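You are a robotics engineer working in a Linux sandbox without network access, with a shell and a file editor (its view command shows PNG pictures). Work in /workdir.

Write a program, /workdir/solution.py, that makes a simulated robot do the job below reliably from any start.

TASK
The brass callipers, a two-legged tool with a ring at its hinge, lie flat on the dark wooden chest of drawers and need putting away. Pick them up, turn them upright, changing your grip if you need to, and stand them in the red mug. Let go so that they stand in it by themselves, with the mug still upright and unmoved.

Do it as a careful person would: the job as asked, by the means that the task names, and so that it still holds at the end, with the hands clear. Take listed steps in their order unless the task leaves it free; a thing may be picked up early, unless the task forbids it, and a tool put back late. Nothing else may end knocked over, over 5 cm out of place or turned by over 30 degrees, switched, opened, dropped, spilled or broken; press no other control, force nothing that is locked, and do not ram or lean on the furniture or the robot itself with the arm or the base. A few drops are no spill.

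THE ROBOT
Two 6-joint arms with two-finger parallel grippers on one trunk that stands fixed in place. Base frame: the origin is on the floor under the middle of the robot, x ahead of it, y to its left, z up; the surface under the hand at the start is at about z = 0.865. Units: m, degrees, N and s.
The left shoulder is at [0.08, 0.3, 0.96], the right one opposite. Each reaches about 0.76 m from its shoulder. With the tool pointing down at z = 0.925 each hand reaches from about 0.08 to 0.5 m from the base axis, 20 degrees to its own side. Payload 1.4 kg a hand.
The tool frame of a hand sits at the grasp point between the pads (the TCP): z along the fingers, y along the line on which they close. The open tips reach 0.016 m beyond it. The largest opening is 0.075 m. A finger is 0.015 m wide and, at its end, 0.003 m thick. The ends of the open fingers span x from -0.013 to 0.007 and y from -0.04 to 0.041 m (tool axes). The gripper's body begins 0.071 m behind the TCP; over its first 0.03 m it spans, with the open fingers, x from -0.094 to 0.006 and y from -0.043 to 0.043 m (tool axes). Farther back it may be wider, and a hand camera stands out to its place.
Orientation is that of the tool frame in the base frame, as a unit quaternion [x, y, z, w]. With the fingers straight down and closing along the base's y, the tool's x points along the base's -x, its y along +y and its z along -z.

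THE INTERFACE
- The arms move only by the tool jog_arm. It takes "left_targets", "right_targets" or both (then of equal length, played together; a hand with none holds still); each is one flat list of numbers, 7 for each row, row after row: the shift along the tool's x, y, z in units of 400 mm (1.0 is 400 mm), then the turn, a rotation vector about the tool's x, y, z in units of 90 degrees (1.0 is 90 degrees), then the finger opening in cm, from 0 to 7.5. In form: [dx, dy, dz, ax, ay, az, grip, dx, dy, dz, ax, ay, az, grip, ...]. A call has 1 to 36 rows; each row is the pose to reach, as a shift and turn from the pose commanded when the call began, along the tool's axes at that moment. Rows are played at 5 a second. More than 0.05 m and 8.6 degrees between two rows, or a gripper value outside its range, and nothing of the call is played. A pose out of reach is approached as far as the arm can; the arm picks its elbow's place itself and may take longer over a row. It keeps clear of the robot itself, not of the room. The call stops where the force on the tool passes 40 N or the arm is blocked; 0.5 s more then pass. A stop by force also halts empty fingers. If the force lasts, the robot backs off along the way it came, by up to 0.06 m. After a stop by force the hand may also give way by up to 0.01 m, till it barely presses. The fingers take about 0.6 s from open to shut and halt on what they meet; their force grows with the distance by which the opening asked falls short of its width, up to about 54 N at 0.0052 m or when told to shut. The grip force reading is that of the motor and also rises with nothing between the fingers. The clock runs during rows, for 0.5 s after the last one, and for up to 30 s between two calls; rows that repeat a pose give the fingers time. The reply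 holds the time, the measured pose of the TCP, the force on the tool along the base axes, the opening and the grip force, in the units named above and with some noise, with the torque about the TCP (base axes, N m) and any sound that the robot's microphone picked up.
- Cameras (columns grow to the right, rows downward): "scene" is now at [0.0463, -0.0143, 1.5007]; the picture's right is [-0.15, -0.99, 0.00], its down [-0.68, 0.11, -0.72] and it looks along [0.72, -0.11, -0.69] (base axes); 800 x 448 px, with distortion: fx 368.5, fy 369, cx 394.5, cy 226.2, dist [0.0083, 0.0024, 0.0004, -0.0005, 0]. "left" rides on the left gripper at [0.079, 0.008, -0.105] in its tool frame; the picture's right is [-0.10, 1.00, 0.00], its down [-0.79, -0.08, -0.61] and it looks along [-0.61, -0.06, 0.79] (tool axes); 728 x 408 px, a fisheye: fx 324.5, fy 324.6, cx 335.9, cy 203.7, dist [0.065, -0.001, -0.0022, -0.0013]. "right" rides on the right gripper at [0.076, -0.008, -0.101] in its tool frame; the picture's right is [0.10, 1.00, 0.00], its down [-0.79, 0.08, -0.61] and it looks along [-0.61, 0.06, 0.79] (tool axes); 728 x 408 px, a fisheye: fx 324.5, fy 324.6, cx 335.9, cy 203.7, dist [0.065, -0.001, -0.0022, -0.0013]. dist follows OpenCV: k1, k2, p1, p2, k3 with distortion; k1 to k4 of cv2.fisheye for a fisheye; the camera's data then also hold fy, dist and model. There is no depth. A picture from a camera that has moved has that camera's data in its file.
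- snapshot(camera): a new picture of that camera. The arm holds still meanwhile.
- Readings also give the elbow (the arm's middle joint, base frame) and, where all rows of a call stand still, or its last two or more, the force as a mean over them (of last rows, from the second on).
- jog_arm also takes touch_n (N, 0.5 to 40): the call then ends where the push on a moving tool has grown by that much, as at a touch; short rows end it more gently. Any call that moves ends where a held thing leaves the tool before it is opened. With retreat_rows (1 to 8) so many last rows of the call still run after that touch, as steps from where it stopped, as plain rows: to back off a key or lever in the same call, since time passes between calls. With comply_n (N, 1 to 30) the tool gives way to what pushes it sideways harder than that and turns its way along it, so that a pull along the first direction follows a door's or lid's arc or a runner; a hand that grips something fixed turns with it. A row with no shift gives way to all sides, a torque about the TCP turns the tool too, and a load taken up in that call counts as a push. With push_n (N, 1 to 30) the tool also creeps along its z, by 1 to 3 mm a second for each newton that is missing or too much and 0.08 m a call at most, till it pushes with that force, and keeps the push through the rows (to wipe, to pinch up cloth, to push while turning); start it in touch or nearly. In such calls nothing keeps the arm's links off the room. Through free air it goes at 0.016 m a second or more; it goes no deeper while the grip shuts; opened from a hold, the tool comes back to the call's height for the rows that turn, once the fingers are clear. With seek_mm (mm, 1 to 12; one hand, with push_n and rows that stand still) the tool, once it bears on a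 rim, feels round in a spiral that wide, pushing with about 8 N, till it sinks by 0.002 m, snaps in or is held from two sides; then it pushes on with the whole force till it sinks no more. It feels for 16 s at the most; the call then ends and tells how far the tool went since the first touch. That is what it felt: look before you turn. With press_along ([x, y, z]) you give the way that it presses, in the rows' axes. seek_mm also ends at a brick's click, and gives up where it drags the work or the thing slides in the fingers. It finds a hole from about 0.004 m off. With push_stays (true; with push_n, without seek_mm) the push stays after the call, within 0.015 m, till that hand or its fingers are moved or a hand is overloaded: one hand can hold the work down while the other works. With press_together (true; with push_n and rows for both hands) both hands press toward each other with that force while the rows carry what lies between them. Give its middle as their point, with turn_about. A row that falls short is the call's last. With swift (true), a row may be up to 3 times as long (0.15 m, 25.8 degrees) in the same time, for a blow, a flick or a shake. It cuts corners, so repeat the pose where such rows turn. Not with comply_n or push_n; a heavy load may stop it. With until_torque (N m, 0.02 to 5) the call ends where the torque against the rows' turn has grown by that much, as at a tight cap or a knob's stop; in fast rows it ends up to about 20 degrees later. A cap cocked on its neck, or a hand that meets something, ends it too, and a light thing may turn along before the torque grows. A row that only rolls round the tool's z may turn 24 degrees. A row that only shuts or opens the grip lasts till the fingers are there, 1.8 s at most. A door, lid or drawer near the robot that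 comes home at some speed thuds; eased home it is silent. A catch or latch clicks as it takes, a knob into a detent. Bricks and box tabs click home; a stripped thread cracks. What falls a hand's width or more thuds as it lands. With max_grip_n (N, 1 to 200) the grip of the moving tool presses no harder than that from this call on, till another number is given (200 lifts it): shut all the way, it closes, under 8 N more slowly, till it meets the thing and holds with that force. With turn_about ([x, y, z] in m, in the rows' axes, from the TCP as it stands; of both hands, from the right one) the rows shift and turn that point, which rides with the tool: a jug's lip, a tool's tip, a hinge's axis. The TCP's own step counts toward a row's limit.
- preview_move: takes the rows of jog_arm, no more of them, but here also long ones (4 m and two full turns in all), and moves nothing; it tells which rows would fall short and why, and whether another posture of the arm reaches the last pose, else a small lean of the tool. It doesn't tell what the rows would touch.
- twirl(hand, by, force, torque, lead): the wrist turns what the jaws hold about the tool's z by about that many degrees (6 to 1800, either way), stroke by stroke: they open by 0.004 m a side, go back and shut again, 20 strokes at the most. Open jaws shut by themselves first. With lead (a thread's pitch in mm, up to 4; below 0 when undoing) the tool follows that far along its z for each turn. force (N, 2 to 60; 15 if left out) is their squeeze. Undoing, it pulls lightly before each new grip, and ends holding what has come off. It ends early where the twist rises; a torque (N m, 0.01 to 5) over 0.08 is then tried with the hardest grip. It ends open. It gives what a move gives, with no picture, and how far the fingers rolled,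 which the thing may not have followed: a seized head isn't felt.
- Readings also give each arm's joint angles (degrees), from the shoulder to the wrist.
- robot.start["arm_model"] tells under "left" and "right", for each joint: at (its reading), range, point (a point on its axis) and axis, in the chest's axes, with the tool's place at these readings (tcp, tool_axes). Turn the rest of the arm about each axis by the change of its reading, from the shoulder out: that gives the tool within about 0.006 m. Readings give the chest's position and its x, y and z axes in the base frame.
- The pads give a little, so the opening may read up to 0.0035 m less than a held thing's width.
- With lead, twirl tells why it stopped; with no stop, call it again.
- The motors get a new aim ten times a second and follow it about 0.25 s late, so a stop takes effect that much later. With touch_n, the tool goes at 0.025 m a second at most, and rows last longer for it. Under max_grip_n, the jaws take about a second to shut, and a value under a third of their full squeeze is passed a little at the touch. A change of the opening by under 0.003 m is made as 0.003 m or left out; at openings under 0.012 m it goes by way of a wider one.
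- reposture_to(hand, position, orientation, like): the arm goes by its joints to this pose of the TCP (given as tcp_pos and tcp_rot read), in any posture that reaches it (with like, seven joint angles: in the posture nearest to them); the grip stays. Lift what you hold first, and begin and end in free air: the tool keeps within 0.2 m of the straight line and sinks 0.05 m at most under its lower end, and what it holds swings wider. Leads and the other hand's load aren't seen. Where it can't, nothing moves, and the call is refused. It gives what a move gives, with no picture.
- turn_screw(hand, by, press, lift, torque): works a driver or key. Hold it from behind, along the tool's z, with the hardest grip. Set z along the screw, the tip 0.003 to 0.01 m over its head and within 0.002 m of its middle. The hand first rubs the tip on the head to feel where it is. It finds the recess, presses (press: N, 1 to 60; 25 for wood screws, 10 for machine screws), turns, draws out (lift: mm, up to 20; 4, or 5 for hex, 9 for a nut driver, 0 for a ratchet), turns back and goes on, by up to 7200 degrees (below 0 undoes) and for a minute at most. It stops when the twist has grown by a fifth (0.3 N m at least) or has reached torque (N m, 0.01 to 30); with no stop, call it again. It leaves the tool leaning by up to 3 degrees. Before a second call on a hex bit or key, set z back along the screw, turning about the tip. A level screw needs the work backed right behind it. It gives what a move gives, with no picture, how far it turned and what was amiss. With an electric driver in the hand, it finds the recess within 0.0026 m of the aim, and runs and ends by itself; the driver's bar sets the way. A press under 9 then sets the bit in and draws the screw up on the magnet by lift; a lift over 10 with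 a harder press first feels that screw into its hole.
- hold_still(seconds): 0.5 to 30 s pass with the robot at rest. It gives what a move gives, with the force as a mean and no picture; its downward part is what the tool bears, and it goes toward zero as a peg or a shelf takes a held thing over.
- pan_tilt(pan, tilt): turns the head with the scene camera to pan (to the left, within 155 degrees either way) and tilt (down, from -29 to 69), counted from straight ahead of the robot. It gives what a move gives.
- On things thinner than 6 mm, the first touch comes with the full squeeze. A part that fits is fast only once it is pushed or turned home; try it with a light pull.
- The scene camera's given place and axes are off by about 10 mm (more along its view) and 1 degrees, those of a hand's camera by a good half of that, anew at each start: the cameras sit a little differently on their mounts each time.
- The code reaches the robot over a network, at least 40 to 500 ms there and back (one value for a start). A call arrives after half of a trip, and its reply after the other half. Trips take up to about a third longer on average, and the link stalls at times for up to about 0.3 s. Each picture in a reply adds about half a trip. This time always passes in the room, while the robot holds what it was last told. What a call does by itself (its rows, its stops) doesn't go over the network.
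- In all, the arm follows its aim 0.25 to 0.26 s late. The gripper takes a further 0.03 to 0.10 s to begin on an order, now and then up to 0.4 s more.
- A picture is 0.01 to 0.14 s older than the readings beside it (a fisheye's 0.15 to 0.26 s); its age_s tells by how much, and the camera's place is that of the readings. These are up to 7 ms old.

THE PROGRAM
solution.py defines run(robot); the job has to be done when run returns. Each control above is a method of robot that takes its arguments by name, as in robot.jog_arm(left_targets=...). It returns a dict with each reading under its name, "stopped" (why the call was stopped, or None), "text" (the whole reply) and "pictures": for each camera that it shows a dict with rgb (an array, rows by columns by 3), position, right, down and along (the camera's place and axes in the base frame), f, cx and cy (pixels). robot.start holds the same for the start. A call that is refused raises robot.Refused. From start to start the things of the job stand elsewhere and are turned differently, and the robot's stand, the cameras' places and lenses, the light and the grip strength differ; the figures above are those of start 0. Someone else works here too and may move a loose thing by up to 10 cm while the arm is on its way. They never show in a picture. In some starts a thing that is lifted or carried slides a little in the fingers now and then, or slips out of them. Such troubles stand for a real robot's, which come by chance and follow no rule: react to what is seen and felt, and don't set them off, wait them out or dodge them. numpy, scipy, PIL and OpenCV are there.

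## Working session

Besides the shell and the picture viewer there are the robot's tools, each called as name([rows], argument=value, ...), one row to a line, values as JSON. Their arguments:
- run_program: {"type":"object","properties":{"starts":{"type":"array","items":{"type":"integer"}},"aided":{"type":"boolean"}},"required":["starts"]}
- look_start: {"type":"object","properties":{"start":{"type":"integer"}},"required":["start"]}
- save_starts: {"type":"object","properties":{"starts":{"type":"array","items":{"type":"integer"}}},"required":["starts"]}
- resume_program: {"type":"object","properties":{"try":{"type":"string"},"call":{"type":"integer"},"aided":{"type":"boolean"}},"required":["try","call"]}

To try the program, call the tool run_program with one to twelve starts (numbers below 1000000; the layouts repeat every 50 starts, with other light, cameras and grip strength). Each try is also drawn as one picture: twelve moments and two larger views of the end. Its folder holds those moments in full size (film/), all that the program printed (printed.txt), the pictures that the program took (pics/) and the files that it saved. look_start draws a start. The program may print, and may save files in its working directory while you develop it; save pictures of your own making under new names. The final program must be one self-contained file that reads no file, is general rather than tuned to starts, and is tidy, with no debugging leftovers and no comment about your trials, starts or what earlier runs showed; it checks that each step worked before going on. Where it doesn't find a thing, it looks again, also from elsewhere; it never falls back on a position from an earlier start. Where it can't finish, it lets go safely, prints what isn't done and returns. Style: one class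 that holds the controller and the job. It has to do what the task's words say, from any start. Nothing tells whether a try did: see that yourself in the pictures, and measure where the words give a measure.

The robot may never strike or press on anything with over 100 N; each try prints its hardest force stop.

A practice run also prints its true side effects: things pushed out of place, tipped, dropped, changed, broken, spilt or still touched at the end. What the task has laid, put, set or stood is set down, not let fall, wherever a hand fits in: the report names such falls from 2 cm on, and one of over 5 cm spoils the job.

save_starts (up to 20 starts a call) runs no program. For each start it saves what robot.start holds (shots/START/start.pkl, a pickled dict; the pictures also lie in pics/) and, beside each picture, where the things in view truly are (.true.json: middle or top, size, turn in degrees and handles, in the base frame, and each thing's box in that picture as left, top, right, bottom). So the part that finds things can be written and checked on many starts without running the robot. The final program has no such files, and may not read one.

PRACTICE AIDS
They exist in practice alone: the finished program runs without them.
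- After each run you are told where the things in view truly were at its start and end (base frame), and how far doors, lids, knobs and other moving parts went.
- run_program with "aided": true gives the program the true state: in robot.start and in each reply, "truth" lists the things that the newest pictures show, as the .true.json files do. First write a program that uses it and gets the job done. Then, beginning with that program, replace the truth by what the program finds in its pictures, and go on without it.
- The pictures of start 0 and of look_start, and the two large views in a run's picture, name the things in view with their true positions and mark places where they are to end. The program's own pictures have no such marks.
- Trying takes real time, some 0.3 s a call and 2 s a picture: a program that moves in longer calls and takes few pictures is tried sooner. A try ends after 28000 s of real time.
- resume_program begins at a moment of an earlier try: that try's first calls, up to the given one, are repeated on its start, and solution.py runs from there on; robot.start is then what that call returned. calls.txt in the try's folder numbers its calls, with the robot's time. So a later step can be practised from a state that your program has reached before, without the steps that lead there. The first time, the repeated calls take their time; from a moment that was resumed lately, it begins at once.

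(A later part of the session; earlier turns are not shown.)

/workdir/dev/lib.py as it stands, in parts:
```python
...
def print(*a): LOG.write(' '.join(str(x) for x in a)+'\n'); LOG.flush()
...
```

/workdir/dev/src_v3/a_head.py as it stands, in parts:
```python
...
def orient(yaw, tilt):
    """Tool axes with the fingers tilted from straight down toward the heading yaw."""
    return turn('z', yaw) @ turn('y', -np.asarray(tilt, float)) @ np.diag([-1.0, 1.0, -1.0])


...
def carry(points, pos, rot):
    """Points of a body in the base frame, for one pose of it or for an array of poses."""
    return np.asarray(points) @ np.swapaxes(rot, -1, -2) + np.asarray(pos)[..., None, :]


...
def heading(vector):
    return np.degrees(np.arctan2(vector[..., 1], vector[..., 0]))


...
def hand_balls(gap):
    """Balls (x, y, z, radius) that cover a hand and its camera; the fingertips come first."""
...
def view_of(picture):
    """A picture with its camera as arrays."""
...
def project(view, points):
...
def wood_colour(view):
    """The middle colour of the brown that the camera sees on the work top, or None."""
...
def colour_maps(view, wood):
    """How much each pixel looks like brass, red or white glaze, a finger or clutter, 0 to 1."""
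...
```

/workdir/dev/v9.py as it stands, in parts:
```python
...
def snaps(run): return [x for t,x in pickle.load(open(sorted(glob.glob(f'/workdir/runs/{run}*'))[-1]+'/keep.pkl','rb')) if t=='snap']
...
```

```bash
cd /workdir; grep -E "^(held|aim|posts|mug|gripped|TROUBLE|SETBACK)" runs/014_start4/log.txt | cut -c1-170 | head -70
```

```text
mug 0.950 [0.4768, 0.2021, 0.865] [-43.4, 22.0, 0.0]mm (0.605, 0.911)
mug 0.950 [0.4768, 0.202, 0.865] [-21.8, 28.2, -0.0]mm (0.597, 0.915)
mug 0.950 [0.4886, 0.2064, 0.865] [-45.3, 14.4, 0.0]mm (0.609, 0.914)
mug 0.950 [0.4888, 0.2062, 0.865] [-24.7, 32.0, -0.0]mm (0.604, 0.915)
gripped [1.4, -0.6, 1.2]mm [-2.7, 0.7, 0.4] 0.417
gripped [1.5, 0.5, 1.1]mm [-0.1, -1.7, -0.7] 0.395
posts 45 90 (45, 50, 55, 60, 65, 70, 75, 80, 85, 90)
gripped [1.5, -0.3, 1.2]mm [-2.6, -4.5, -1.0] 0.360
mug 0.630 [0.487, 0.2095, 0.865] [0.8, 38.6, -0.0]mm (0.467, 0.286)
mug 0.710 [0.4782, 0.2281, 0.8818] [-0.4259, 0.6925, 0.0] (0.351, 0.130)
mug 1.000 [0.4791, 0.2227, 0.8766] [-0.8483, -0.337, -0.0] (0.650, 1.000)
held left [3.3, 6.1, -5.4]mm [-0.1, -0.0, 2.8] 0.826
posts 45 90 (45, 50, 55, 60, 65, 70, 75, 80, 85, 90)
gripped [1.2, 0.7, 0.9]mm [-2.3, -4.5, -1.0] 0.355
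mug 0.620 [0.4869, 0.2092, 0.865] [-8.8, 25.0, -0.0]mm (0.460, 0.268)
mug 0.720 [0.4781, 0.2286, 0.881] [0.2532, 1.137, -0.0] (0.351, 0.135)
mug 0.990 [0.4781, 0.2225, 0.8762] [-0.8812, -0.3252, -0.0] (0.648, 1.000)
held left [3.1, 6.6, -5.7]mm [0.1, 0.0, 2.7] 0.827
posts 45 90 (45, 50, 55, 60, 65, 70, 75, 80, 85, 90)
gripped [1.2, 0.8, 0.9]mm [-2.2, -4.5, -1.0] 0.361
mug 0.620 [0.4868, 0.2087, 0.865] [-3.2, 22.6, 0.0]mm (0.457, 0.257)
mug 0.720 [0.4778, 0.2279, 0.8788] [1.0389, 1.4658, -0.0] (0.367, 0.124)
mug 0.990 [0.4783, 0.2221, 0.8768] [-0.9921, -0.3575, -0.0] (0.655, 1.000)
held left [2.9, 6.4, -5.6]mm [0.1, 0.1, 2.9] 0.836
posts 45 90 (45, 50, 55, 60, 65, 70, 75, 80, 85, 90)
gripped [1.2, 0.5, 0.9]mm [-2.3, -4.4, -1.0] 0.358
mug 0.620 [0.4866, 0.2089, 0.865] [10.0, 30.3, -0.0]mm (0.453, 0.228)
mug 0.720 [0.4788, 0.2276, 0.882] [-0.8216, 0.4228, 0.0] (0.352, 0.089)
mug 0.990 [0.478, 0.223, 0.8772] [-0.9854, -0.5737, -0.0] (0.663, 1.000)
held left [4.1, 6.1, -5.8]mm [2.1, 7.7, 0.9] 0.786
posts 45 90 (45, 50, 55, 60, 65, 70, 75, 80, 85, 90)
gripped [1.0, 0.6, 0.7]mm [-2.3, -4.7, -1.0] 0.357
mug 0.610 [0.4866, 0.2088, 0.865] [4.1, 23.4, -0.0]mm (0.448, 0.238)
mug 0.730 [0.4786, 0.2283, 0.8819] [-0.1241, 0.8105, -0.0] (0.350, 0.139)
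mug 0.990 [0.4783, 0.2222, 0.8769] [-0.9428, -0.5545, -0.0] (0.638, 1.000)
held left [2.7, 6.7, -6.0]mm [0.2, 0.1, 2.8] 0.804
posts 45 90 (45, 50, 55, 60, 65, 70, 75, 80, 85, 90)
gripped [1.0, 0.4, 0.8]mm [-2.3, -4.6, -1.0] 0.355
mug 0.610 [0.4868, 0.2088, 0.865] [4.5, 33.2, -0.0]mm (0.457, 0.253)
mug 0.720 [0.4792, 0.229, 0.8803] [0.8236, 1.1435, -0.0] (0.355, 0.125)
mug 1.000 [0.4783, 0.2214, 0.8767] [-0.9261, -0.4738, -0.0] (0.636, 1.000)
held left [2.5, 6.7, -5.7]mm [0.1, 0.1, 2.5] 0.832
posts 45 90 (45, 50, 55, 60, 65, 70, 75, 80, 85, 90)
gripped [0.9, 0.3, 0.7]mm [-2.3, -4.8, -1.0] 0.361
mug 0.610 [0.4866, 0.2088, 0.865] [5.5, 25.5, 0.0]mm (0.458, 0.258)
mug 0.710 [0.4781, 0.2286, 0.8815] [-0.1347, 1.0575, 0.0] (0.363, 0.135)
mug 0.990 [0.4777, 0.2228, 0.8772] [-0.8968, -0.5045, -0.0] (0.633, 1.000)
held left [3.4, 6.0, -6.4]mm [1.4, 6.1, 0.8] 0.821
posts 45 90 (45, 50, 55, 60, 65, 70, 75, 80, 85, 90)
gripped [1.2, 0.4, 0.9]mm [-2.3, -4.6, -1.0] 0.361
mug 0.610 [0.4864, 0.2087, 0.865] [-14.2, 21.0, -0.0]mm (0.437, 0.256)
mug 0.720 [0.4786, 0.2278, 0.8811] [-0.4637, 0.502, -0.0] (0.345, 0.094)
mug 0.990 [0.4785, 0.2223, 0.8765] [-0.9921, -0.3301, -0.0] (0.650, 1.000)
held left [3.9, 6.2, -4.3]mm [1.3, 3.8, 2.2] 0.833
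posts 45 90 (45, 50, 55, 60, 65, 70, 75, 80, 85, 90)
TROUBLE the tips could not be brought over the mug
SETBACK the tips could not be brought over the mug
mug 0.940 [0.49, 0.2098, 0.865] [-11.3, 30.3, 0.0]mm (0.600, 0.931)
mug 0.950 [0.4902, 0.2098, 0.865] [-17.4, 24.9, 0.0]mm (0.593, 0.915)
gripped [0.4, -0.2, 0.4]mm [-1.3288, 0.4978, -1.3045] 0.464
gripped [1.4, 0.8, 1.0]mm [1.3, -0.6, -1.8] 0.411
posts 45 85 (45, 50, 55, 60, 65, 70, 75, 80, 85)
gripped [1.2, 1.1, 0.9]mm [-1.4, -4.7, -2.5] 0.355
mug 0.620 [0.4858, 0.2081, 0.865] [-9.2, 15.1, -0.0]mm (0.458, 0.224)
mug 0.790 [0.4784, 0.2271, 0.8823] [-0.8944, 0.4345, 0.0] (0.347, 0.136)
mug 1.000 [0.4784, 0.2222, 0.8765] [-0.9072, -0.3173, -0.0] (0.630, 1.000)
held left [3.0, 4.3, -6.5]mm [0.8, 6.2, 1.4] 0.762
posts 45 85 (45, 50, 55, 60, 65, 70, 75, 80, 85)
gripped [1.0, 1.0, 0.7]mm [-1.2, -5.2, -2.5] 0.359
mug 0.610 [0.4864, 0.2086, 0.865] [-6.5, 11.9, -0.0]mm (0.462, 0.244)
```

```bash
cd /workdir; cat dev/fits.py; cat dev/mont.py; cat dev/v9.py; ls runs/014_start4/pics | head -30; grep -n "snap" runs/014_start4/log.txt | head -24 | cut -c1-100
```

```text
import sys,glob,pickle; sys.path.insert(0,'/workdir/dev')
from v2 import *
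d=sorted(glob.glob(f'/workdir/runs/{sys.argv[1]}*'))[-1]; K=pickle.load(open(d+'/keep.pkl','rb')); ims=[]
own=len(sys.argv)>3
for tag,x in K:
    if tag=='snap': last=x
    if tag=='fit':
        cam,vp,vr,P,R,mug=x; v=view_of(last['picture']); v['pos']=vp; v['rot']=vr
        if (mug is None)!=own: continue
        if own: im=draw(v,[CALLIPERS],P,R,P-0.02*R[:,0],170,400)
        else:
            ext=np.linalg.norm(project(v,P+0.05*R[:,0])-project(v,mug))
            im=draw(v,[CALLIPERS],P,R,P-0.08*R[:,0],ext*0.55,400)
        cv2.putText(im,str(last['n']),(4,20),0,0.6,(0,255,0),2); ims.append(im)
ims=eval('ims['+(sys.argv[2] if len(sys.argv)>2 else ':12')+']')
while len(ims)%4: ims.append(ims[0]*0)
cv2.imwrite('/workdir/dev/z.png',np.vstack([np.hstack(ims[i:i+4]) for i in range(0,len(ims),4)])[...,::-1])
import sys,glob
from PIL import Image,ImageDraw
d=sorted(glob.glob(f'/workdir/runs/{sys.argv[1]}*'))[-1]
fs=[f for f in sorted(glob.glob(d+'/pics/*.png')) if '000_' not in f]
if len(sys.argv)>2: fs=eval('fs['+sys.argv[2]+']')
w,h=533,299
W=Image.new('RGB',(w*3,h*((len(fs)+2)//3)))
for i,f in enumerate(fs):
    im=Image.open(f).resize((w,h),Image.LANCZOS); ImageDraw.Draw(im).text((3,3),f.split('/')[-1],fill=(0,255,255)); W.paste(im,(i%3*w,i//3*h))
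W.save('/workdir/dev/z.png'); print(d,len(fs))
import sys,glob,pickle; sys.path.insert(0,'/workdir/dev')
from v2 import *
def snaps(run): return [x for t,x in pickle.load(open(sorted(glob.glob(f'/workdir/runs/{run}*'))[-1]+'/keep.pkl','rb')) if t=='snap']
if __name__=='__main__':
    a=snaps('011_start8')[0]; S=[s for s in snaps('011_start4') if s['camera']=='right']
    ims=[cv2.resize(a['picture']['rgb'],(728,408))]
    v=view_of(a['picture']); ims.append(cv2.resize((np.dstack([colour_maps(v)['white']]*3)*255).astype(np.uint8),(728,408)))
    v=view_of(S[0]['picture']); m=colour_maps(v); ims+= [S[0]['picture']['rgb'],(np.dstack([m['finger']]*3)*255).astype(np.uint8)]
    cv2.imwrite('/workdir/dev/z.png',np.vstack([np.hstack(ims[:2]),np.hstack(ims[2:])])[...,::-1])
    import a_head
    fo=a_head.fit_outline
    def spy(*a):
        r=fo(*a); print('share',r[2]); return r
    a_head.fit_outline=spy
    for s in S[:2]:
        v=view_of(s['picture']); m=colour_maps(v); st=s['state']
        print(a_head.finger_offset(v,m['finger'],np.array(st['right_tcp_pos']),Rotation.from_quat(st['right_tcp_rot']).as_matrix(),st['right_finger_gap']),wood_colour(v))
000_left.json
000_left.png
000_right.json
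000_right.png
000_scene.json
000_scene.png
007_scene.json
007_scene.png
010_scene.json
010_scene.png
011_right.json
011_right.png
014_right.json
014_right.png
031_scene.json
031_scene.png
033_scene.json
033_scene.png
034_right.json
034_right.png
037_right.json
037_right.png
043_right.json
043_right.png
050_right.json
050_right.png
056_right.json
056_right.png
059_right.json
059_right.png
6:#6 snap scene [0.623, -0.02, 0.872] y-90 t88 [0.487, 0.204]
13:#8 snap scene [0.623, -0.02, 0.872] y-90 t88 [0.487, 0.204]
15:#9 snap right [0.623, -0.02, 0.872] y-90 t88 [0.487, 0.204]
22:#12 snap right [0.623, -0.02, 0.872] y-90 t88 [0.487, 0.204]
36:#25 snap scene [0.479, -0.137, 0.87] y-29 t90 [0.487, 0.204]
42:#27 snap scene [0.479, -0.137, 0.87] y-29 t90 [0.487, 0.204]
44:#28 snap right [0.479, -0.137, 0.87] y-29 t90 [0.487, 0.204]
49:#31 snap right [0.479, -0.137, 0.87] y-29 t90 [0.487, 0.204]
55:#36 snap right [0.479, -0.137, 0.87] y-29 t90 [0.487, 0.204]
63:#42 snap right [0.479, -0.137, 0.87] y-29 t90 [0.487, 0.204]
69:#47 snap right [0.479, -0.137, 0.87] y-29 t90 [0.487, 0.204]
74:#50 snap right [0.48, -0.137, 0.914] y-29 t89 [0.487, 0.204]
77:#52 snap right [0.49, -0.113, 1.023] y-26 t10 [0.487, 0.204]
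81:#54 snap right [0.507, 0.219, 1.098] y-62 t11 [0.487, 0.204]
83:#55 snap scene [0.507, 0.219, 1.098] y-62 t11 [0.487, 0.204]
86:#57 snap left [0.507, 0.219, 1.098] y-62 t11 [0.487, 0.204]
89:#59 snap left [0.507, 0.219, 1.097] y-62 t11 [0.487, 0.204]
95:#62 snap right [0.507, 0.219, 1.097] y-62 t11 [0.487, 0.204]
97:#63 snap scene [0.507, 0.219, 1.097] y-62 t11 [0.487, 0.204]
100:#65 snap left [0.507, 0.219, 1.097] y-62 t11 [0.487, 0.204]
103:#67 snap left [0.507, 0.219, 1.097] y-62 t11 [0.487, 0.204]
109:#70 snap right [0.507, 0.219, 1.096] y-62 t11 [0.487, 0.204]
111:#71 snap scene [0.507, 0.219, 1.096] y-62 t11 [0.487, 0.204]
114:#73 snap left [0.507, 0.219, 1.096] y-62 t11 [0.487, 0.204]
```

```bash
cd /workdir; cat dev/v2.py; cat > dev/t1.py <<'E'
import sys; sys.path.insert(0,'/workdir/dev')
from v9 import *
S={s['n']:s for s in snaps(sys.argv[1])}
rows=[]
for n in map(int,sys.argv[2:]):
    s=S[n]; v=view_of(s['picture']); w=wood_colour(v); print(n,w)
    m=colour_maps(v,w if w is not None else (80,45,15))
    t={x['name']:x for x in s['truth']}['red mug']['top']
    c=project(v,np.array(t)).astype(int); r=70 if s['camera']=='scene' else 130
    def crop(im):
        im=cv2.copyMakeBorder(im,r,r,r,r,0); return cv2.resize(im[c[1]:c[1]+2*r,c[0]:c[0]+2*r],(420,420),interpolation=cv2.INTER_CUBIC)
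    g=lambda k:(np.dstack([m[k]]*3)*255).astype(np.uint8)
    rows.append(np.hstack([crop(s['picture']['rgb']),crop(g('white')),crop(g('red'))]))
cv2.imwrite('/workdir/dev/z.png',np.vstack(rows)[...,::-1])
E
python dev/t1.py 014_start4 55 57 59
```

```text
import sys,time,pickle,json; sys.path.insert(0,'/workdir/dev/src')
from a_head import *
def draw(v,layers,P,R,centre,r,size=500):
    u=project(v,np.asarray(centre)); z=size/(2*r)
    M=np.array([[z,0,size/2-z*u[0]],[0,z,size/2-z*u[1]]])
    im=cv2.warpAffine(v['rgb'],M,(size,size),flags=cv2.INTER_CUBIC).clip(0,255).astype(np.uint8)
    for parts in layers:
        pts,n=silhouette(v,parts,P,R); px=project(v,carry(pts,P,R))
        for p in px*z+M[:,2]: cv2.circle(im,tuple(np.rint(p*16).astype(int).tolist()),16,(0,255,255),-1,cv2.LINE_AA,4)
    return im
if __name__=='__main__':
  ims=[]
  for run,ids in (('003_start0',(3,6,9)),('006_start4',(2,6,20)),('008_start4',(12,14,17,19,23))):
    L=pickle.load(open(f'/workdir/runs/{run}/log.pkl','rb'))
    for i in ids:
        r=L[i][1]; v=view_of(r['pictures']['right']); m=colour_maps(v); t=[x for x in r['truth'] if 'callip' in x['name']][0]
        y0=t['yaw']+90; h=np.array(t['centre'])+0.04*turn('z',y0)[:,0]
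        sc,p,yaw=search_callipers(v,m['brass'],(h[0]-.06,h[0]+.06),(h[1]-.06,h[1]+.06),y0+np.arange(-30,31,2))
        if p is None: print(run,i,'none'); continue
        P,R,sh=fit_outline(v,[(m['brass'],CALLIPERS)],p,turn('z',yaw),[.02,.02,.012,3,3,5],(12,10,7,5,3,2))
        print(run,i,'%.2f'%sc,np.round((p-h)*1000),yaw-y0,np.round((P-h)*1000,1),np.round(rotation_vector(R@turn('z',-y0)),1),np.round(sh,2))
        c=P-0.045*R[:,0]; ext=np.linalg.norm(project(v,P+0.05*R[:,0])-project(v,P-0.135*R[:,0]))
        ims.append(draw(v,[CALLIPERS],P,R,c,min(170,ext*0.62),400))
  while len(ims)%4: ims.append(ims[0]*0)
  cv2.imwrite('/workdir/dev/z.png',np.vstack([np.hstack(ims[i:i+4]) for i in range(0,len(ims),4)])[...,::-1])
55 [71.564766 39.364326  8.918579]
57 [86.02538  56.202324 32.14277 ]
59 [75.15779  43.978104 16.527828]
```

View /workdir/dev/z.png

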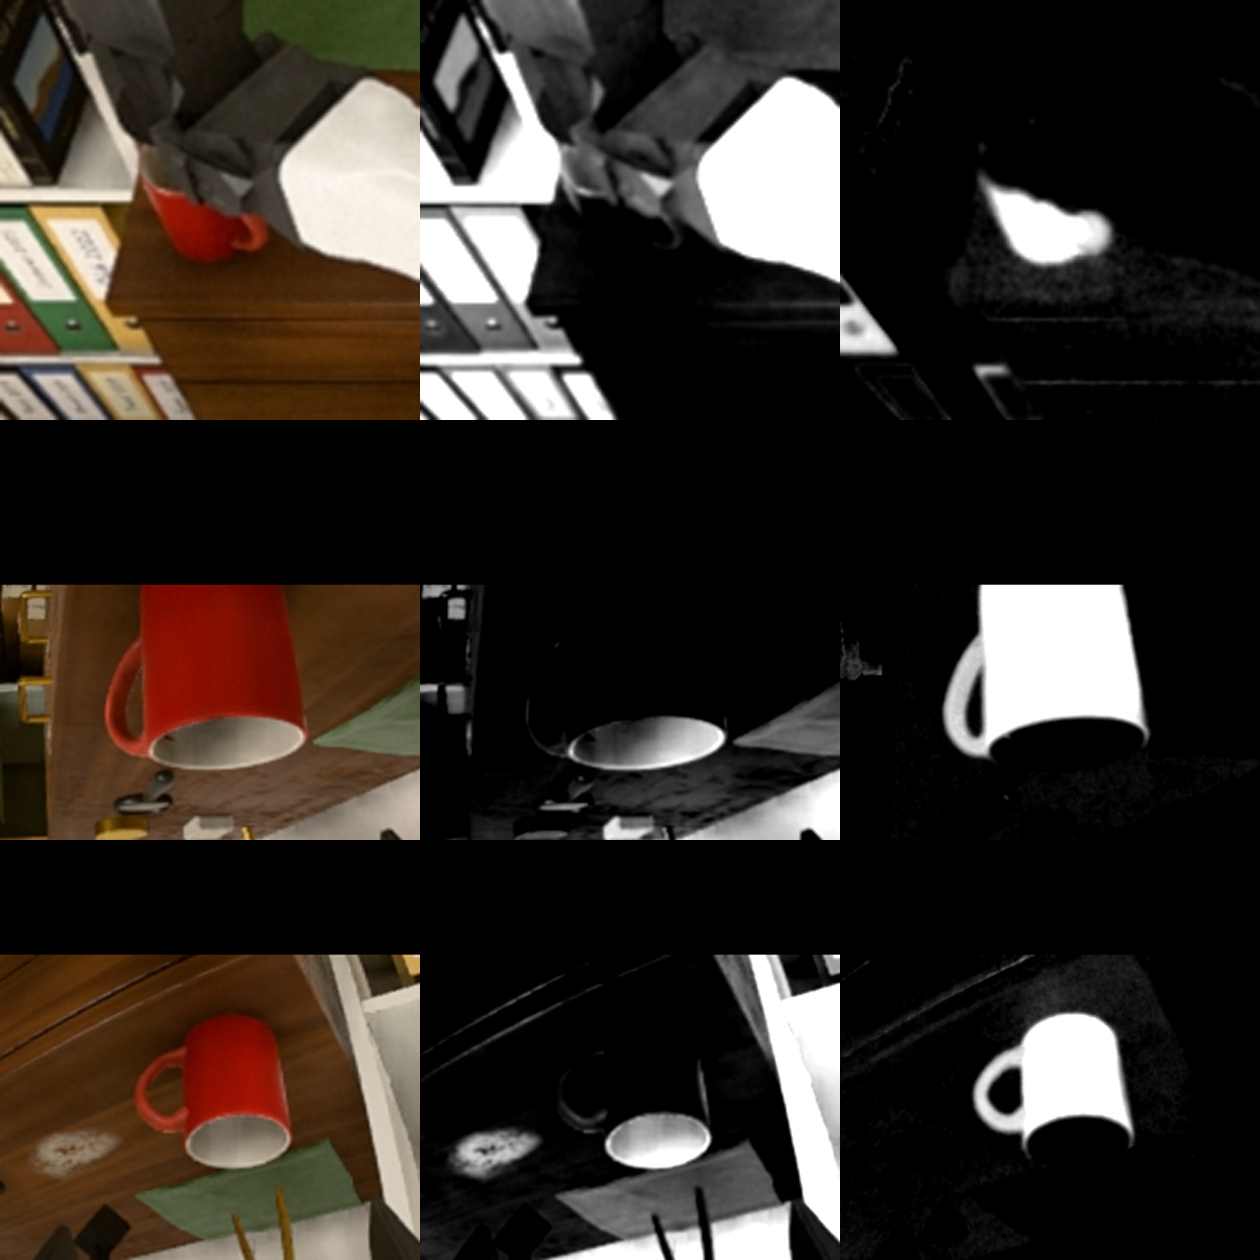

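```bash
cd /workdir; cut -c1-250 runs/014_start7/log.txt | sed -n 121,175p; sed -n 78,92p runs/014_start4/log.txt | cut -c1-150; grep -rl "preview_move" runs/*/calls.txt | head
```

```text
#69 t177 r at 481 -92 896.5 lag 0 1 6 r0.7 g45.6 
#70 t178 r at 479 -93 889.7 lag -1 1 4 r0.4 g45.6 
#71 snap right [0.446, -0.087, 0.87] y-91 t90 [0.53, 0.099]
follow 0.840 [0.4903, -0.0935, 0.863] [8.2, 0.2, 0.5]mm [-0.1517, 0.3852, -0.3054] 0.544
#72 t179 r at 490 -92 890.3 lag 1 1 5 r0.7 g45.6 
#73 t181 r at 489 -93 881.6 lag -0 1 18 r1.2 g45.6 
#74 t182 r at 489 -93 881.5 lag -0 1 22 r1.3 g45.6 
#75 t183 r at 489 -93 882.4 lag -0 1 6 r1.0 g45.6 
#76 snap right [0.446, -0.087, 0.87] y-91 t90 [0.53, 0.099]
follow 0.850 [0.4827, -0.0936, 0.8722] [-7.6, -0.1, 0.7]mm [0.3596, -0.4903, 0.0683] 0.443
miss [9.2, 0.1, -1.8]mm
#77 t184 r at 488 -93 897.1 lag -1 1 1 r0.2 g45.6 
#78 t185 r at 480 -95 893.4 lag -1 -2 -7 r0.8 g45.6 
#79 t186 r at 482 -94 900.8 lag 0 -2 -5 r1.0 g45.6 
#80 snap right [0.446, -0.087, 0.87] y-91 t90 [0.53, 0.099]
follow 0.820 [0.4806, -0.0926, 0.8724] [-2.1, 1.1, 0.2]mm [0.0264, -0.1426, 0.0112] 0.493
#81 t188 r at 478 -94 901.8 lag -1 -4 -4 r0.9 g45.6 
#82 t189 r at 479 -92 884.9 lag 1 -2 1 r0.3 g45.6 
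#83 t190 r at 479 -92 882.4 lag 1 -2 3 r0.3 g45.6 
#84 t191 r at 479 -92 882.2 lag 0 -2 6 r0.2 g45.6 
#85 t192 r at 479 -92 882.3 lag 1 -2 3 r0.3 g45.6 
#86 snap right [0.446, -0.087, 0.87] y-91 t90 [0.53, 0.099]
follow 0.840 [0.4808, -0.0917, 0.8719] [0.2, 0.9, 0.5]mm [0.2774, -0.1078, 0.2479] 0.481
miss [1.2, 0.4, -0.6]mm
#87 t194 r at 479 -92 882.3 lag 1 -2 3 r0.3 g20.7 
#88 t195 r at 478 -91 922.7 lag -0 -1 -7 r0.9 g20.7 
#89 snap right [0.444, -0.086, 0.91] y-92 t90 [0.53, 0.099]
gripped [0.9, -0.5, 0.8]mm [-1.1266, -0.0098, 0.985] 0.460
#90 t199 r at 476 -89 1054.1 lag -2 1 -1 r0.8 g20.7 
#91 snap right [0.473, -0.084, 1.033] y-90 t8 [0.53, 0.099]
gripped [2.2, -0.5, 1.8]mm [-3.0, 1.0, 1.1] 0.484
#92 t203 r at 530 117 1135.3 lag -3 -1 3 r0.5 g20.7 
posts 55 100 (55, 60, 65, 70, 75, 80, 85, 90, 95, 100, 105, 110)
#93 snap right [0.515, 0.123, 1.109] y-6 t9 [0.53, 0.099]
gripped [1.8, -0.2, 1.4]mm [2.2, 0.5, 0.3] 0.487
#94 snap scene [0.515, 0.123, 1.109] y-6 t9 [0.53, 0.099]
mug 0.980 [0.5318, 0.1008, 0.8651] [22.9, -28.4, 0.0]mm (0.661, 1.000)
held scene [-1.3, 9.7, 4.9]mm [3.2, -6.4, -0.7] 0.837
#95 t206 l at 383 141 1083.7 lag -4 2 -2 r0.5 g74.9 
#96 snap left [0.515, 0.123, 1.109] y-6 t9 [0.53, 0.099]
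mug 0.990 [0.5262, 0.0925, 0.8686] [-1.2898, 0.3025, 0.0] (0.707, 1.000)
held left [3.9, 2.4, 4.7]mm [0.8, -7.1, -1.2] 0.749
#97 t209 l at 411 44 1045.9 lag -4 12 6 r4.2 g74.9 ['left hand out of reach, approached as far as the arm can: row 7 (row 7: the arm would meet the other arm; short by 0.011 m and 4.0 degrees)']
TROUBLE the left arm fell short
#98 t210 r at 531 115 1125.5 lag 52 208 213 r110.8 g20.7 ['right hand out of reach, approached as far as the arm can: row 1 (row 1: the arm would meet the other arm; short by 0.018 m and 5.0 degrees)']
#99 t211 r at 531 114 1104.1 lag -0 -1 -1 r0.7 g20.7 
#100 t212 r at 530 115 1100.3 lag -1 -1 -1 r0.7 g20.7 
#101 t213 r at 530 115 1096.1 lag -1 -1 -1 r0.7 g20.7 
#102 t214 r at 530 115 1094.6 lag -1 -0 1 r0.6 g20.7 
#103 t215 r at 530 115 1091.1 lag -1 -0 2 r0.4 g20.7 
#104 t216 r at 530 115 1087.9 lag -1 -1 2 r0.4 g20.7 
#105 t217 r at 529 115 1085.6 lag -2 -1 4 r0.3 g20.7 
#106 t218 r at 528 115 1083.4 lag -3 -0 6 r0.1 g20.7 
#107 t219 r at 529 114 1080.2 lag -2 -1 7 r0.1 g20.7 
#108 t220 r at 529 115 1077.5 lag -3 -1 8 r0.2 g20.7 
gripped [1.5, 0.5, 1.1]mm [-0.1, -1.7, -0.7] 0.395
#53 t77 r at 502 215 1136.2 lag -4 -1 3 r0.8 g20.5 
posts 45 90 (45, 50, 55, 60, 65, 70, 75, 80, 85, 90)
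#54 snap right [0.507, 0.219, 1.098] y-62 t11 [0.487, 0.204]
gripped [1.5, -0.3, 1.2]mm [-2.6, -4.5, -1.0] 0.360
#55 snap scene [0.507, 0.219, 1.098] y-62 t11 [0.487, 0.204]
mug 0.630 [0.487, 0.2095, 0.865] [0.8, 38.6, -0.0]mm (0.467, 0.286)
#56 t81 l at 432 330 1040.3 lag -1 -1 1 r0.3 g74.9 
#57 snap left [0.507, 0.219, 1.098] y-62 t11 [0.487, 0.204]
mug 0.710 [0.4782, 0.2281, 0.8818] [-0.4259, 0.6925, 0.0] (0.351, 0.130)
#58 t84 l at 277 288 1129.4 lag 2 1 -2 r0.3 g74.9 
#59 snap left [0.507, 0.219, 1.097] y-62 t11 [0.487, 0.204]
mug 1.000 [0.4791, 0.2227, 0.8766] [-0.8483, -0.337, -0.0] (0.650, 1.000)
held left [3.3, 6.1, -5.4]mm [-0.1, -0.0, 2.8] 0.826
#60 t86 l at 250 359 993.3 lag 1 -0 3 r0.7 g74.9 
```

```bash
cd /workdir; for s in 3 11; do grep -E -A400 "^posts" runs/014_start$s/log.txt | grep -vE "^mug|^gripped" | cut -c1-140 | tail -48; echo; done; python dev/t1.py 014_start7 9 14 19 >/dev/null; python dev/mont.py 014_start7 0:9
```

```text
aim [13.1, -12.6, 46.8]mm error [18.8, -4.3, -0.1]mm lean [0.2318, 0.0933, 0.9683]
#79 t113 r at 573 99 1103.2 lag 3 1 -18 r2.7 g20.4 
#80 snap right [0.578, 0.099, 1.064] y-69 t10 [0.564, 0.09]
#81 snap scene [0.578, 0.099, 1.064] y-69 t10 [0.564, 0.09]
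held scene [-0.1, -0.1, 4.0]mm [2.6, 1.0, -0.8] 0.169
#82 t114 l at 369 182 1129.0 lag 2 -0 -2 r0.3 g75.0 
#83 snap left [0.578, 0.099, 1.064] y-69 t10 [0.564, 0.09]
held left [-0.5, 1.0, 6.5]mm [0.5, -6.9, 0.2] 0.827
#84 t116 l at 444 310 1080.3 lag -1 0 1 r0.7 g75.0 
#85 snap left [0.578, 0.099, 1.064] y-69 t10 [0.564, 0.09]
held left [1.8, 1.9, 9.4]mm [4.5, -4.0, -2.2] 0.801
aim [5.1, -3.1, 7.4]mm error [19.9, -4.9, -0.1]mm lean [0.2539, 0.1169, 0.9602]
#86 t118 r at 568 100 1111.1 lag 3 1 -21 r2.4 g20.4 
#87 snap right [0.573, 0.099, 1.072] y-69 t10 [0.564, 0.09]
#88 snap scene [0.573, 0.099, 1.072] y-69 t10 [0.564, 0.09]
held scene [-0.0, -0.9, 8.0]mm [0.8, -2.8, 0.1] 0.177
#89 t119 l at 444 310 1080.6 lag -1 0 1 r0.7 g75.0 
#90 snap left [0.573, 0.099, 1.072] y-69 t10 [0.564, 0.09]
held left [1.4, 0.4, 5.5]mm [-0.9, -7.2, -1.1] 0.807
#91 t121 l at 369 182 1128.9 lag 1 -0 -2 r0.1 g75.0 
#92 snap left [0.573, 0.1, 1.073] y-69 t10 [0.564, 0.09]
held left [0.6, 0.8, 9.8]mm [5.1, 4.4, -1.3] 0.792
aim [1.4, -1.8, 15.3]mm error [20.6, -5.7, -0.1]mm lean [0.2517, 0.1137, 0.9611]
#93 t122 r at 566 100 1105.2 lag 3 0 -15 r2.3 g20.4 
#94 t123 r at 565 100 1096.1 lag 2 -1 -12 r2.0 g20.4 
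#95 t124 r at 565 100 1091.1 lag 1 -2 -5 r1.4 g20.4 
#96 t125 r at 564 100 1086.7 lag -0 -2 3 r0.7 g20.4 
#97 t126 r at 566 101 1073.0 lag -0 -2 1 r0.9 g20.4 
#98 t128 r at 566 102 1045.8 lag 0 -1 2 r0.9 g20.4 
#99 t129 r at 565 101 1023.1 lag -0 -1 1 r0.9 g20.4 
#100 t130 r at 565 101 1018.7 lag -0 -1 1 r0.9 g20.4 
#101 t131 r at 566 101 1016.4 lag 0 -1 2 r0.8 g20.4 
#102 t132 r at 566 101 1012.5 lag 0 -1 2 r0.8 g20.4 
#103 t133 r at 565 102 1007.4 lag -1 -0 1 r0.9 g20.4 
#104 t134 r at 565 101 1004.6 lag -0 -1 3 r0.7 g20.4 
#105 t135 r at 566 102 1004.4 lag -0 -0 6 r0.3 g20.4 
#106 t135 r at 566 101 1004.7 lag 0 -1 3 r0.2 g20.4 
floor -0.003
#107 snap left [0.572, 0.101, 0.967] y-69 t7 [0.564, 0.09]
#108 t137 r at 566 102 1004.7 lag 0 -1 3 r0.3 g49.6 
#109 t139 r at 493 75 1010.9 lag 2 1 -6 r0.9 g49.6 
#110 t141 l at 249 360 991.0 lag -0 0 1 r0.2 g75.0 
#111 t144 r at 248 -360 987.6 lag -2 -0 -2 r0.3 g49.6 
#112 snap scene [0.588, 0.102, 0.956] y-63 t28 [0.564, 0.09]
edge 0.418 shelf [0.548, 0.188]
standing 0.562 (112, 9, 0, 0.020)
lying 0.330 [0.7225, 0.1273, 0.87] 16.933 0.613
cpu 26.652

posts 50 95 (50, 55, 60, 65, 70, 75, 80, 85, 90, 95, 100, 105, 110)
#89 snap right [0.539, 0.158, 1.107] y-11 t9 None
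#90 snap scene [0.539, 0.158, 1.106] y-11 t9 None
held scene [0.6, 1.5, -7.6]mm [2.2, -3.8, 0.6] 0.694
#91 t143 l at 399 187 1084.2 lag -4 2 -2 r0.6 g75.0 
#92 snap left [0.539, 0.158, 1.106] y-11 t9 [0.544, 0.142]
held left [-1.6, -2.8, 3.6]mm [0.7, -0.6, -2.1] 0.769
#93 t146 l at 390 62 1052.2 lag -1 1 0 r0.5 g75.0 
#94 snap left [0.538, 0.158, 1.106] y-11 t9 [0.544, 0.142]
held left [-0.1, 1.9, 5.6]mm [2.5, -0.9, 0.3] 0.741
aim [-6.3, 8.5, 49.0]mm error [-6.4, -1.7, 0.0]mm lean [0.0464, 0.1739, 0.9837]
#95 t147 r at 555 158 1111.6 lag -3 -2 2 r0.8 g20.6 
#96 snap right [0.547, 0.163, 1.082] y-11 t9 [0.544, 0.142]
#97 snap scene [0.547, 0.163, 1.082] y-11 t9 [0.544, 0.142]
#98 t148 l at 390 62 1052.7 lag -1 1 1 r0.5 g75.0 
#99 snap left [0.547, 0.163, 1.082] y-11 t9 [0.544, 0.142]
held left [0.6, 1.4, 5.7]mm [0.7, 2.6, -0.3] 0.764
#100 t151 l at 403 185 1083.4 lag 1 -0 -2 r0.2 g75.0 
#101 snap left [0.547, 0.163, 1.082] y-11 t9 [0.544, 0.142]
held left [1.0, 1.1, 4.2]mm [2.5, 5.1, -3.1] 0.872
aim [1.3, 1.4, 25.0]mm error [-6.0, -1.2, 0.0]mm lean [0.0516, 0.1783, 0.9826]
#102 t152 r at 557 158 1098.0 lag -2 -0 1 r0.7 g20.6 
#103 t153 r at 557 157 1078.9 lag -2 0 -6 r1.4 g20.6 
#104 t154 r at 556 156 1068.2 lag -1 0 -5 r1.3 g20.6 
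#105 t155 r at 555 156 1050.4 lag -2 -0 5 r0.2 g20.6 
#106 t157 r at 557 157 1021.8 lag -2 0 4 r0.3 g20.6 
#107 t158 r at 555 157 1014.3 lag -3 1 4 r0.4 g20.6 
#108 t158 r at 555 156 1009.8 lag -2 0 4 r0.5 g20.6 
#109 t159 r at 556 156 1006.8 lag -2 0 5 r0.4 g20.6 
#110 t160 r at 556 157 1002.8 lag -2 0 5 r0.5 g20.6 
#111 t161 r at 556 157 998.7 lag -1 1 4 r0.5 g20.6 
#112 t162 r at 556 156 995.1 lag -2 0 5 r0.3 g20.6 
#113 t163 r at 556 157 994.9 lag -1 1 9 r0.4 g20.6 
#114 t164 r at 556 157 995.2 lag -2 1 5 r0.4 g20.6 
floor -0.003
#115 snap left [0.547, 0.163, 0.966] y-11 t8 [0.544, 0.142]
#116 t166 r at 556 157 995.7 lag -1 1 5 r0.6 g49.6 
#117 t168 r at 540 80 996.9 lag -0 2 -8 r1.1 g49.6 
#118 t170 l at 253 361 991.8 lag 4 2 2 r0.3 g75.0 
#119 t174 r at 248 -359 987.8 lag -1 0 -2 r0.3 g49.6 
#120 snap scene [0.549, 0.168, 0.956] y-11 t28 [0.544, 0.142]
edge 0.409 shelf [0.539, 0.254]
standing 0.513 (96, 18, 30, 0)
lying 0.150 [0.686, 0.1093, 0.87] 98.299 0.537
cpu 42.848

/workdir/runs/014_start7 9
```

View /workdir/dev/z.png

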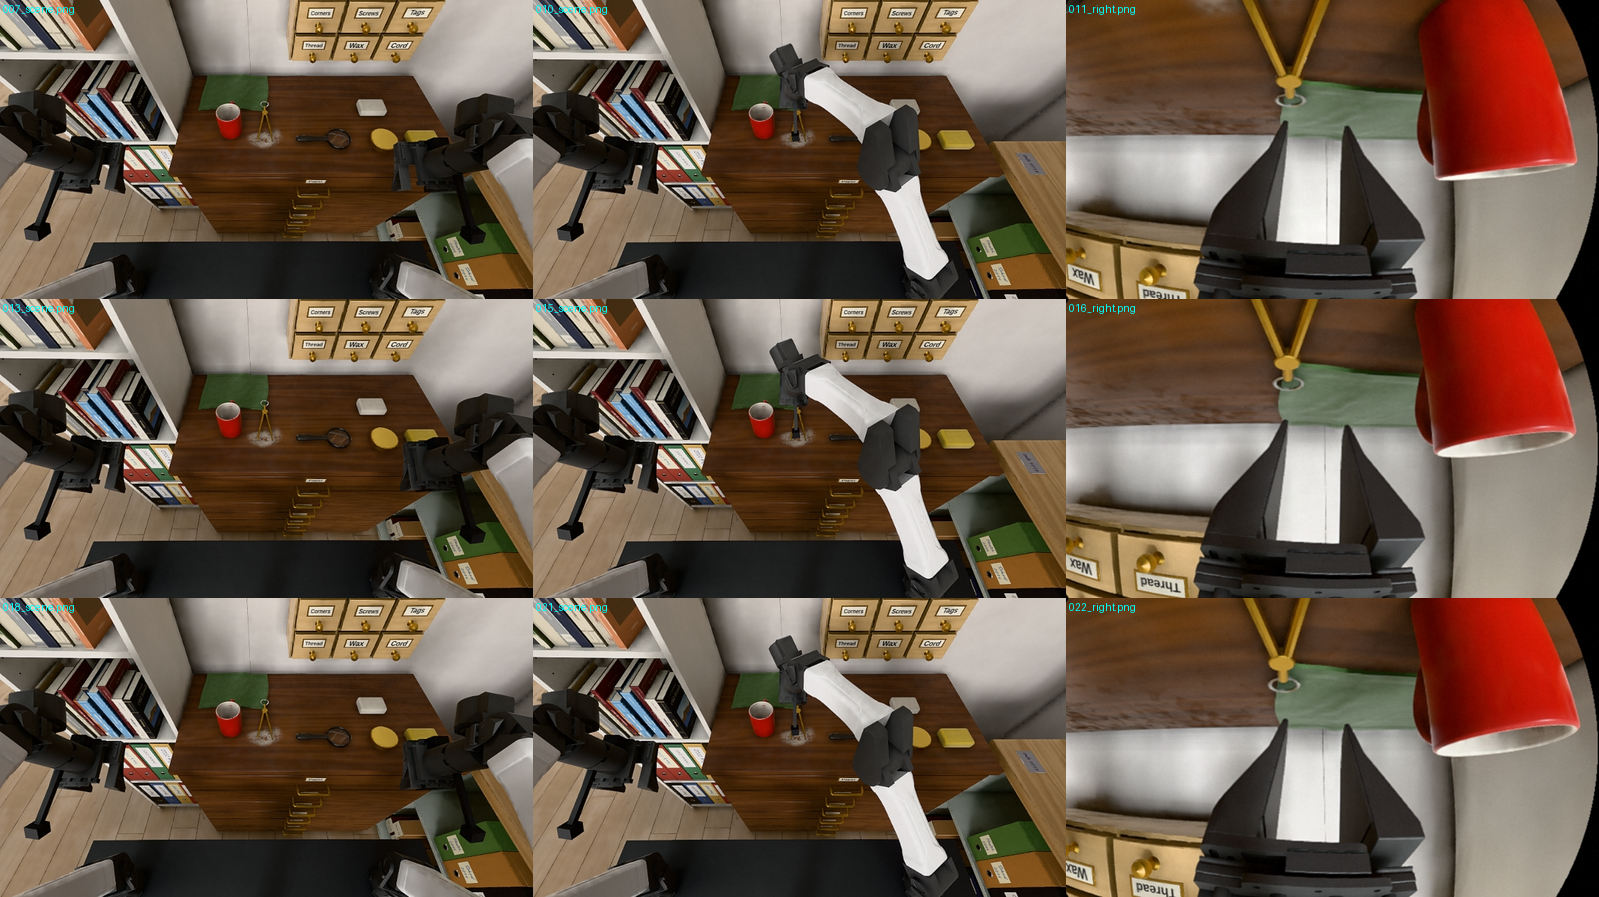

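```bash
cd /workdir; cat dev/ed.py dev/build.sh dev/sim2.sh; cat > dev/t2.py <<'E'
import sys; sys.path.insert(0,'/workdir/dev')
from v9 import *
def pose(st,h): return np.array(st[h+'_tcp_pos']),Rotation.from_quat(st[h+'_tcp_rot']).as_matrix()
def apart(lp,rp,elbow):
    b=hand_balls(0.075); W=np.array([-0.044,0,-0.1665])
    o=np.vstack([np.c_[carry(b[:,:3],*rp),b[:,3]],np.c_[np.linspace(rp[0]+rp[1]@W,elbow,8),np.full(8,0.05)]])
    c=carry(b[:,:3],*lp); d=np.linalg.norm(c[:,None]-o[:,:3],axis=-1)-b[:,3:]-o[:,3]
    return d[:,:12].min().round(3),d[:,12:].min().round(3),np.unravel_index(d.argmin(),d.shape)
for run in ('014_start3','014_start11','014_start4','014_start7'):
    seen=set()
    for s in snaps(run):
        st=s['state']
        if s['camera']=='left' and st['right_finger_gap']<0.025:
            k=tuple(np.round(st['left_tcp_pos'],1))
            if k in seen: continue
            seen.add(k); print(run,s['n'],st['left_tcp_pos'],apart(pose(st,'left'),pose(st,'right'),np.array(st['right_elbow'])))
S=snaps('014_start7'); 
for s in S:
    if s['n']==96: st=s['state']
rp=pose(st,'right'); print(st['right_elbow'],rp[0],heading(rp[1][:,2]))
for tilt in (26,38,50):
    print(tilt,apart((np.array([.411,.044,1.046]),orient(heading(rp[1][:,2])-55-3,tilt)),rp,np.array(st['right_elbow'])))
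E
python dev/t2.py; grep -n "jog_arm" runs/014_start7/calls.txt | sed -n 74,78p | cut -c1-200
```

```text
class Ed:
    def __init__(s,f): s.f='/workdir/dev/src/'+f; s.s=open(s.f).read()
    def sub(s,a,b):
        assert s.s.count(a)==1,(s.s.count(a),a); s.s=s.s.replace(a,b)
    def block(s,start,end,new):
        i=s.s.index(start); j=s.s.index(end,i) if end else len(s.s); s.s=s.s[:i]+new+s.s[j:]
    def save(s): open(s.f,'w').write(s.s)
#!/bin/bash
cd /workdir
if [ "$1" = final ]; then cat dev/src/a_head.py dev/src/b_job.py | grep -v '# DEV$' > solution.py
else cat dev/src/a_head.py dev/src/b_job.py dev/src/c_dev.py > solution.py; fi
python3 -m py_compile solution.py && wc -l solution.py
#!/bin/bash
cd /workdir; python3 dev/sim.py $1 "range($2,$3,2)" > /tmp/a.txt 2>&1 & python3 dev/sim.py $1 "range($2+1,$3,2)" > /tmp/b.txt 2>&1; wait; cat /tmp/a.txt /tmp/b.txt > /tmp/sim_$1.txt
014_start3 76 [0.4441, 0.3121, 1.0798] (np.float64(0.189), np.float64(0.217), (np.int64(3), np.int64(4)))
014_start3 78 [0.37, 0.1828, 1.1287] (np.float64(0.078), np.float64(0.079), (np.int64(5), np.int64(9)))
014_start11 92 [0.399, 0.1877, 1.0842] (np.float64(0.082), np.float64(0.142), (np.int64(5), np.int64(4)))
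014_start11 94 [0.3903, 0.0622, 1.0522] (np.float64(0.076), np.float64(0.033), (np.int64(8), np.int64(15)))
014_start4 57 [0.4325, 0.3306, 1.0403] (np.float64(0.077), np.float64(0.144), (np.int64(8), np.int64(4)))
014_start4 59 [0.2775, 0.288, 1.1294] (np.float64(0.078), np.float64(0.079), (np.int64(5), np.int64(9)))
014_start7 96 [0.3831, 0.1413, 1.0837] (np.float64(0.085), np.float64(0.142), (np.int64(5), np.int64(4)))
[0.2331, -0.2051, 1.1551] [0.5307 0.1178 1.1345] 85.30179051159548
26 (np.float64(0.014), np.float64(0.033), (np.int64(8), np.int64(4)))
38 (np.float64(0.037), np.float64(0.034), (np.int64(8), np.int64(14)))
50 (np.float64(0.056), np.float64(0.036), (np.int64(8), np.int64(14)))
107:107 219.4 s jog_arm
108:108 220.5 s jog_arm
109:109 221.6 s jog_arm
110:110 222.6 s jog_arm
111:111 223.7 s jog_arm
```

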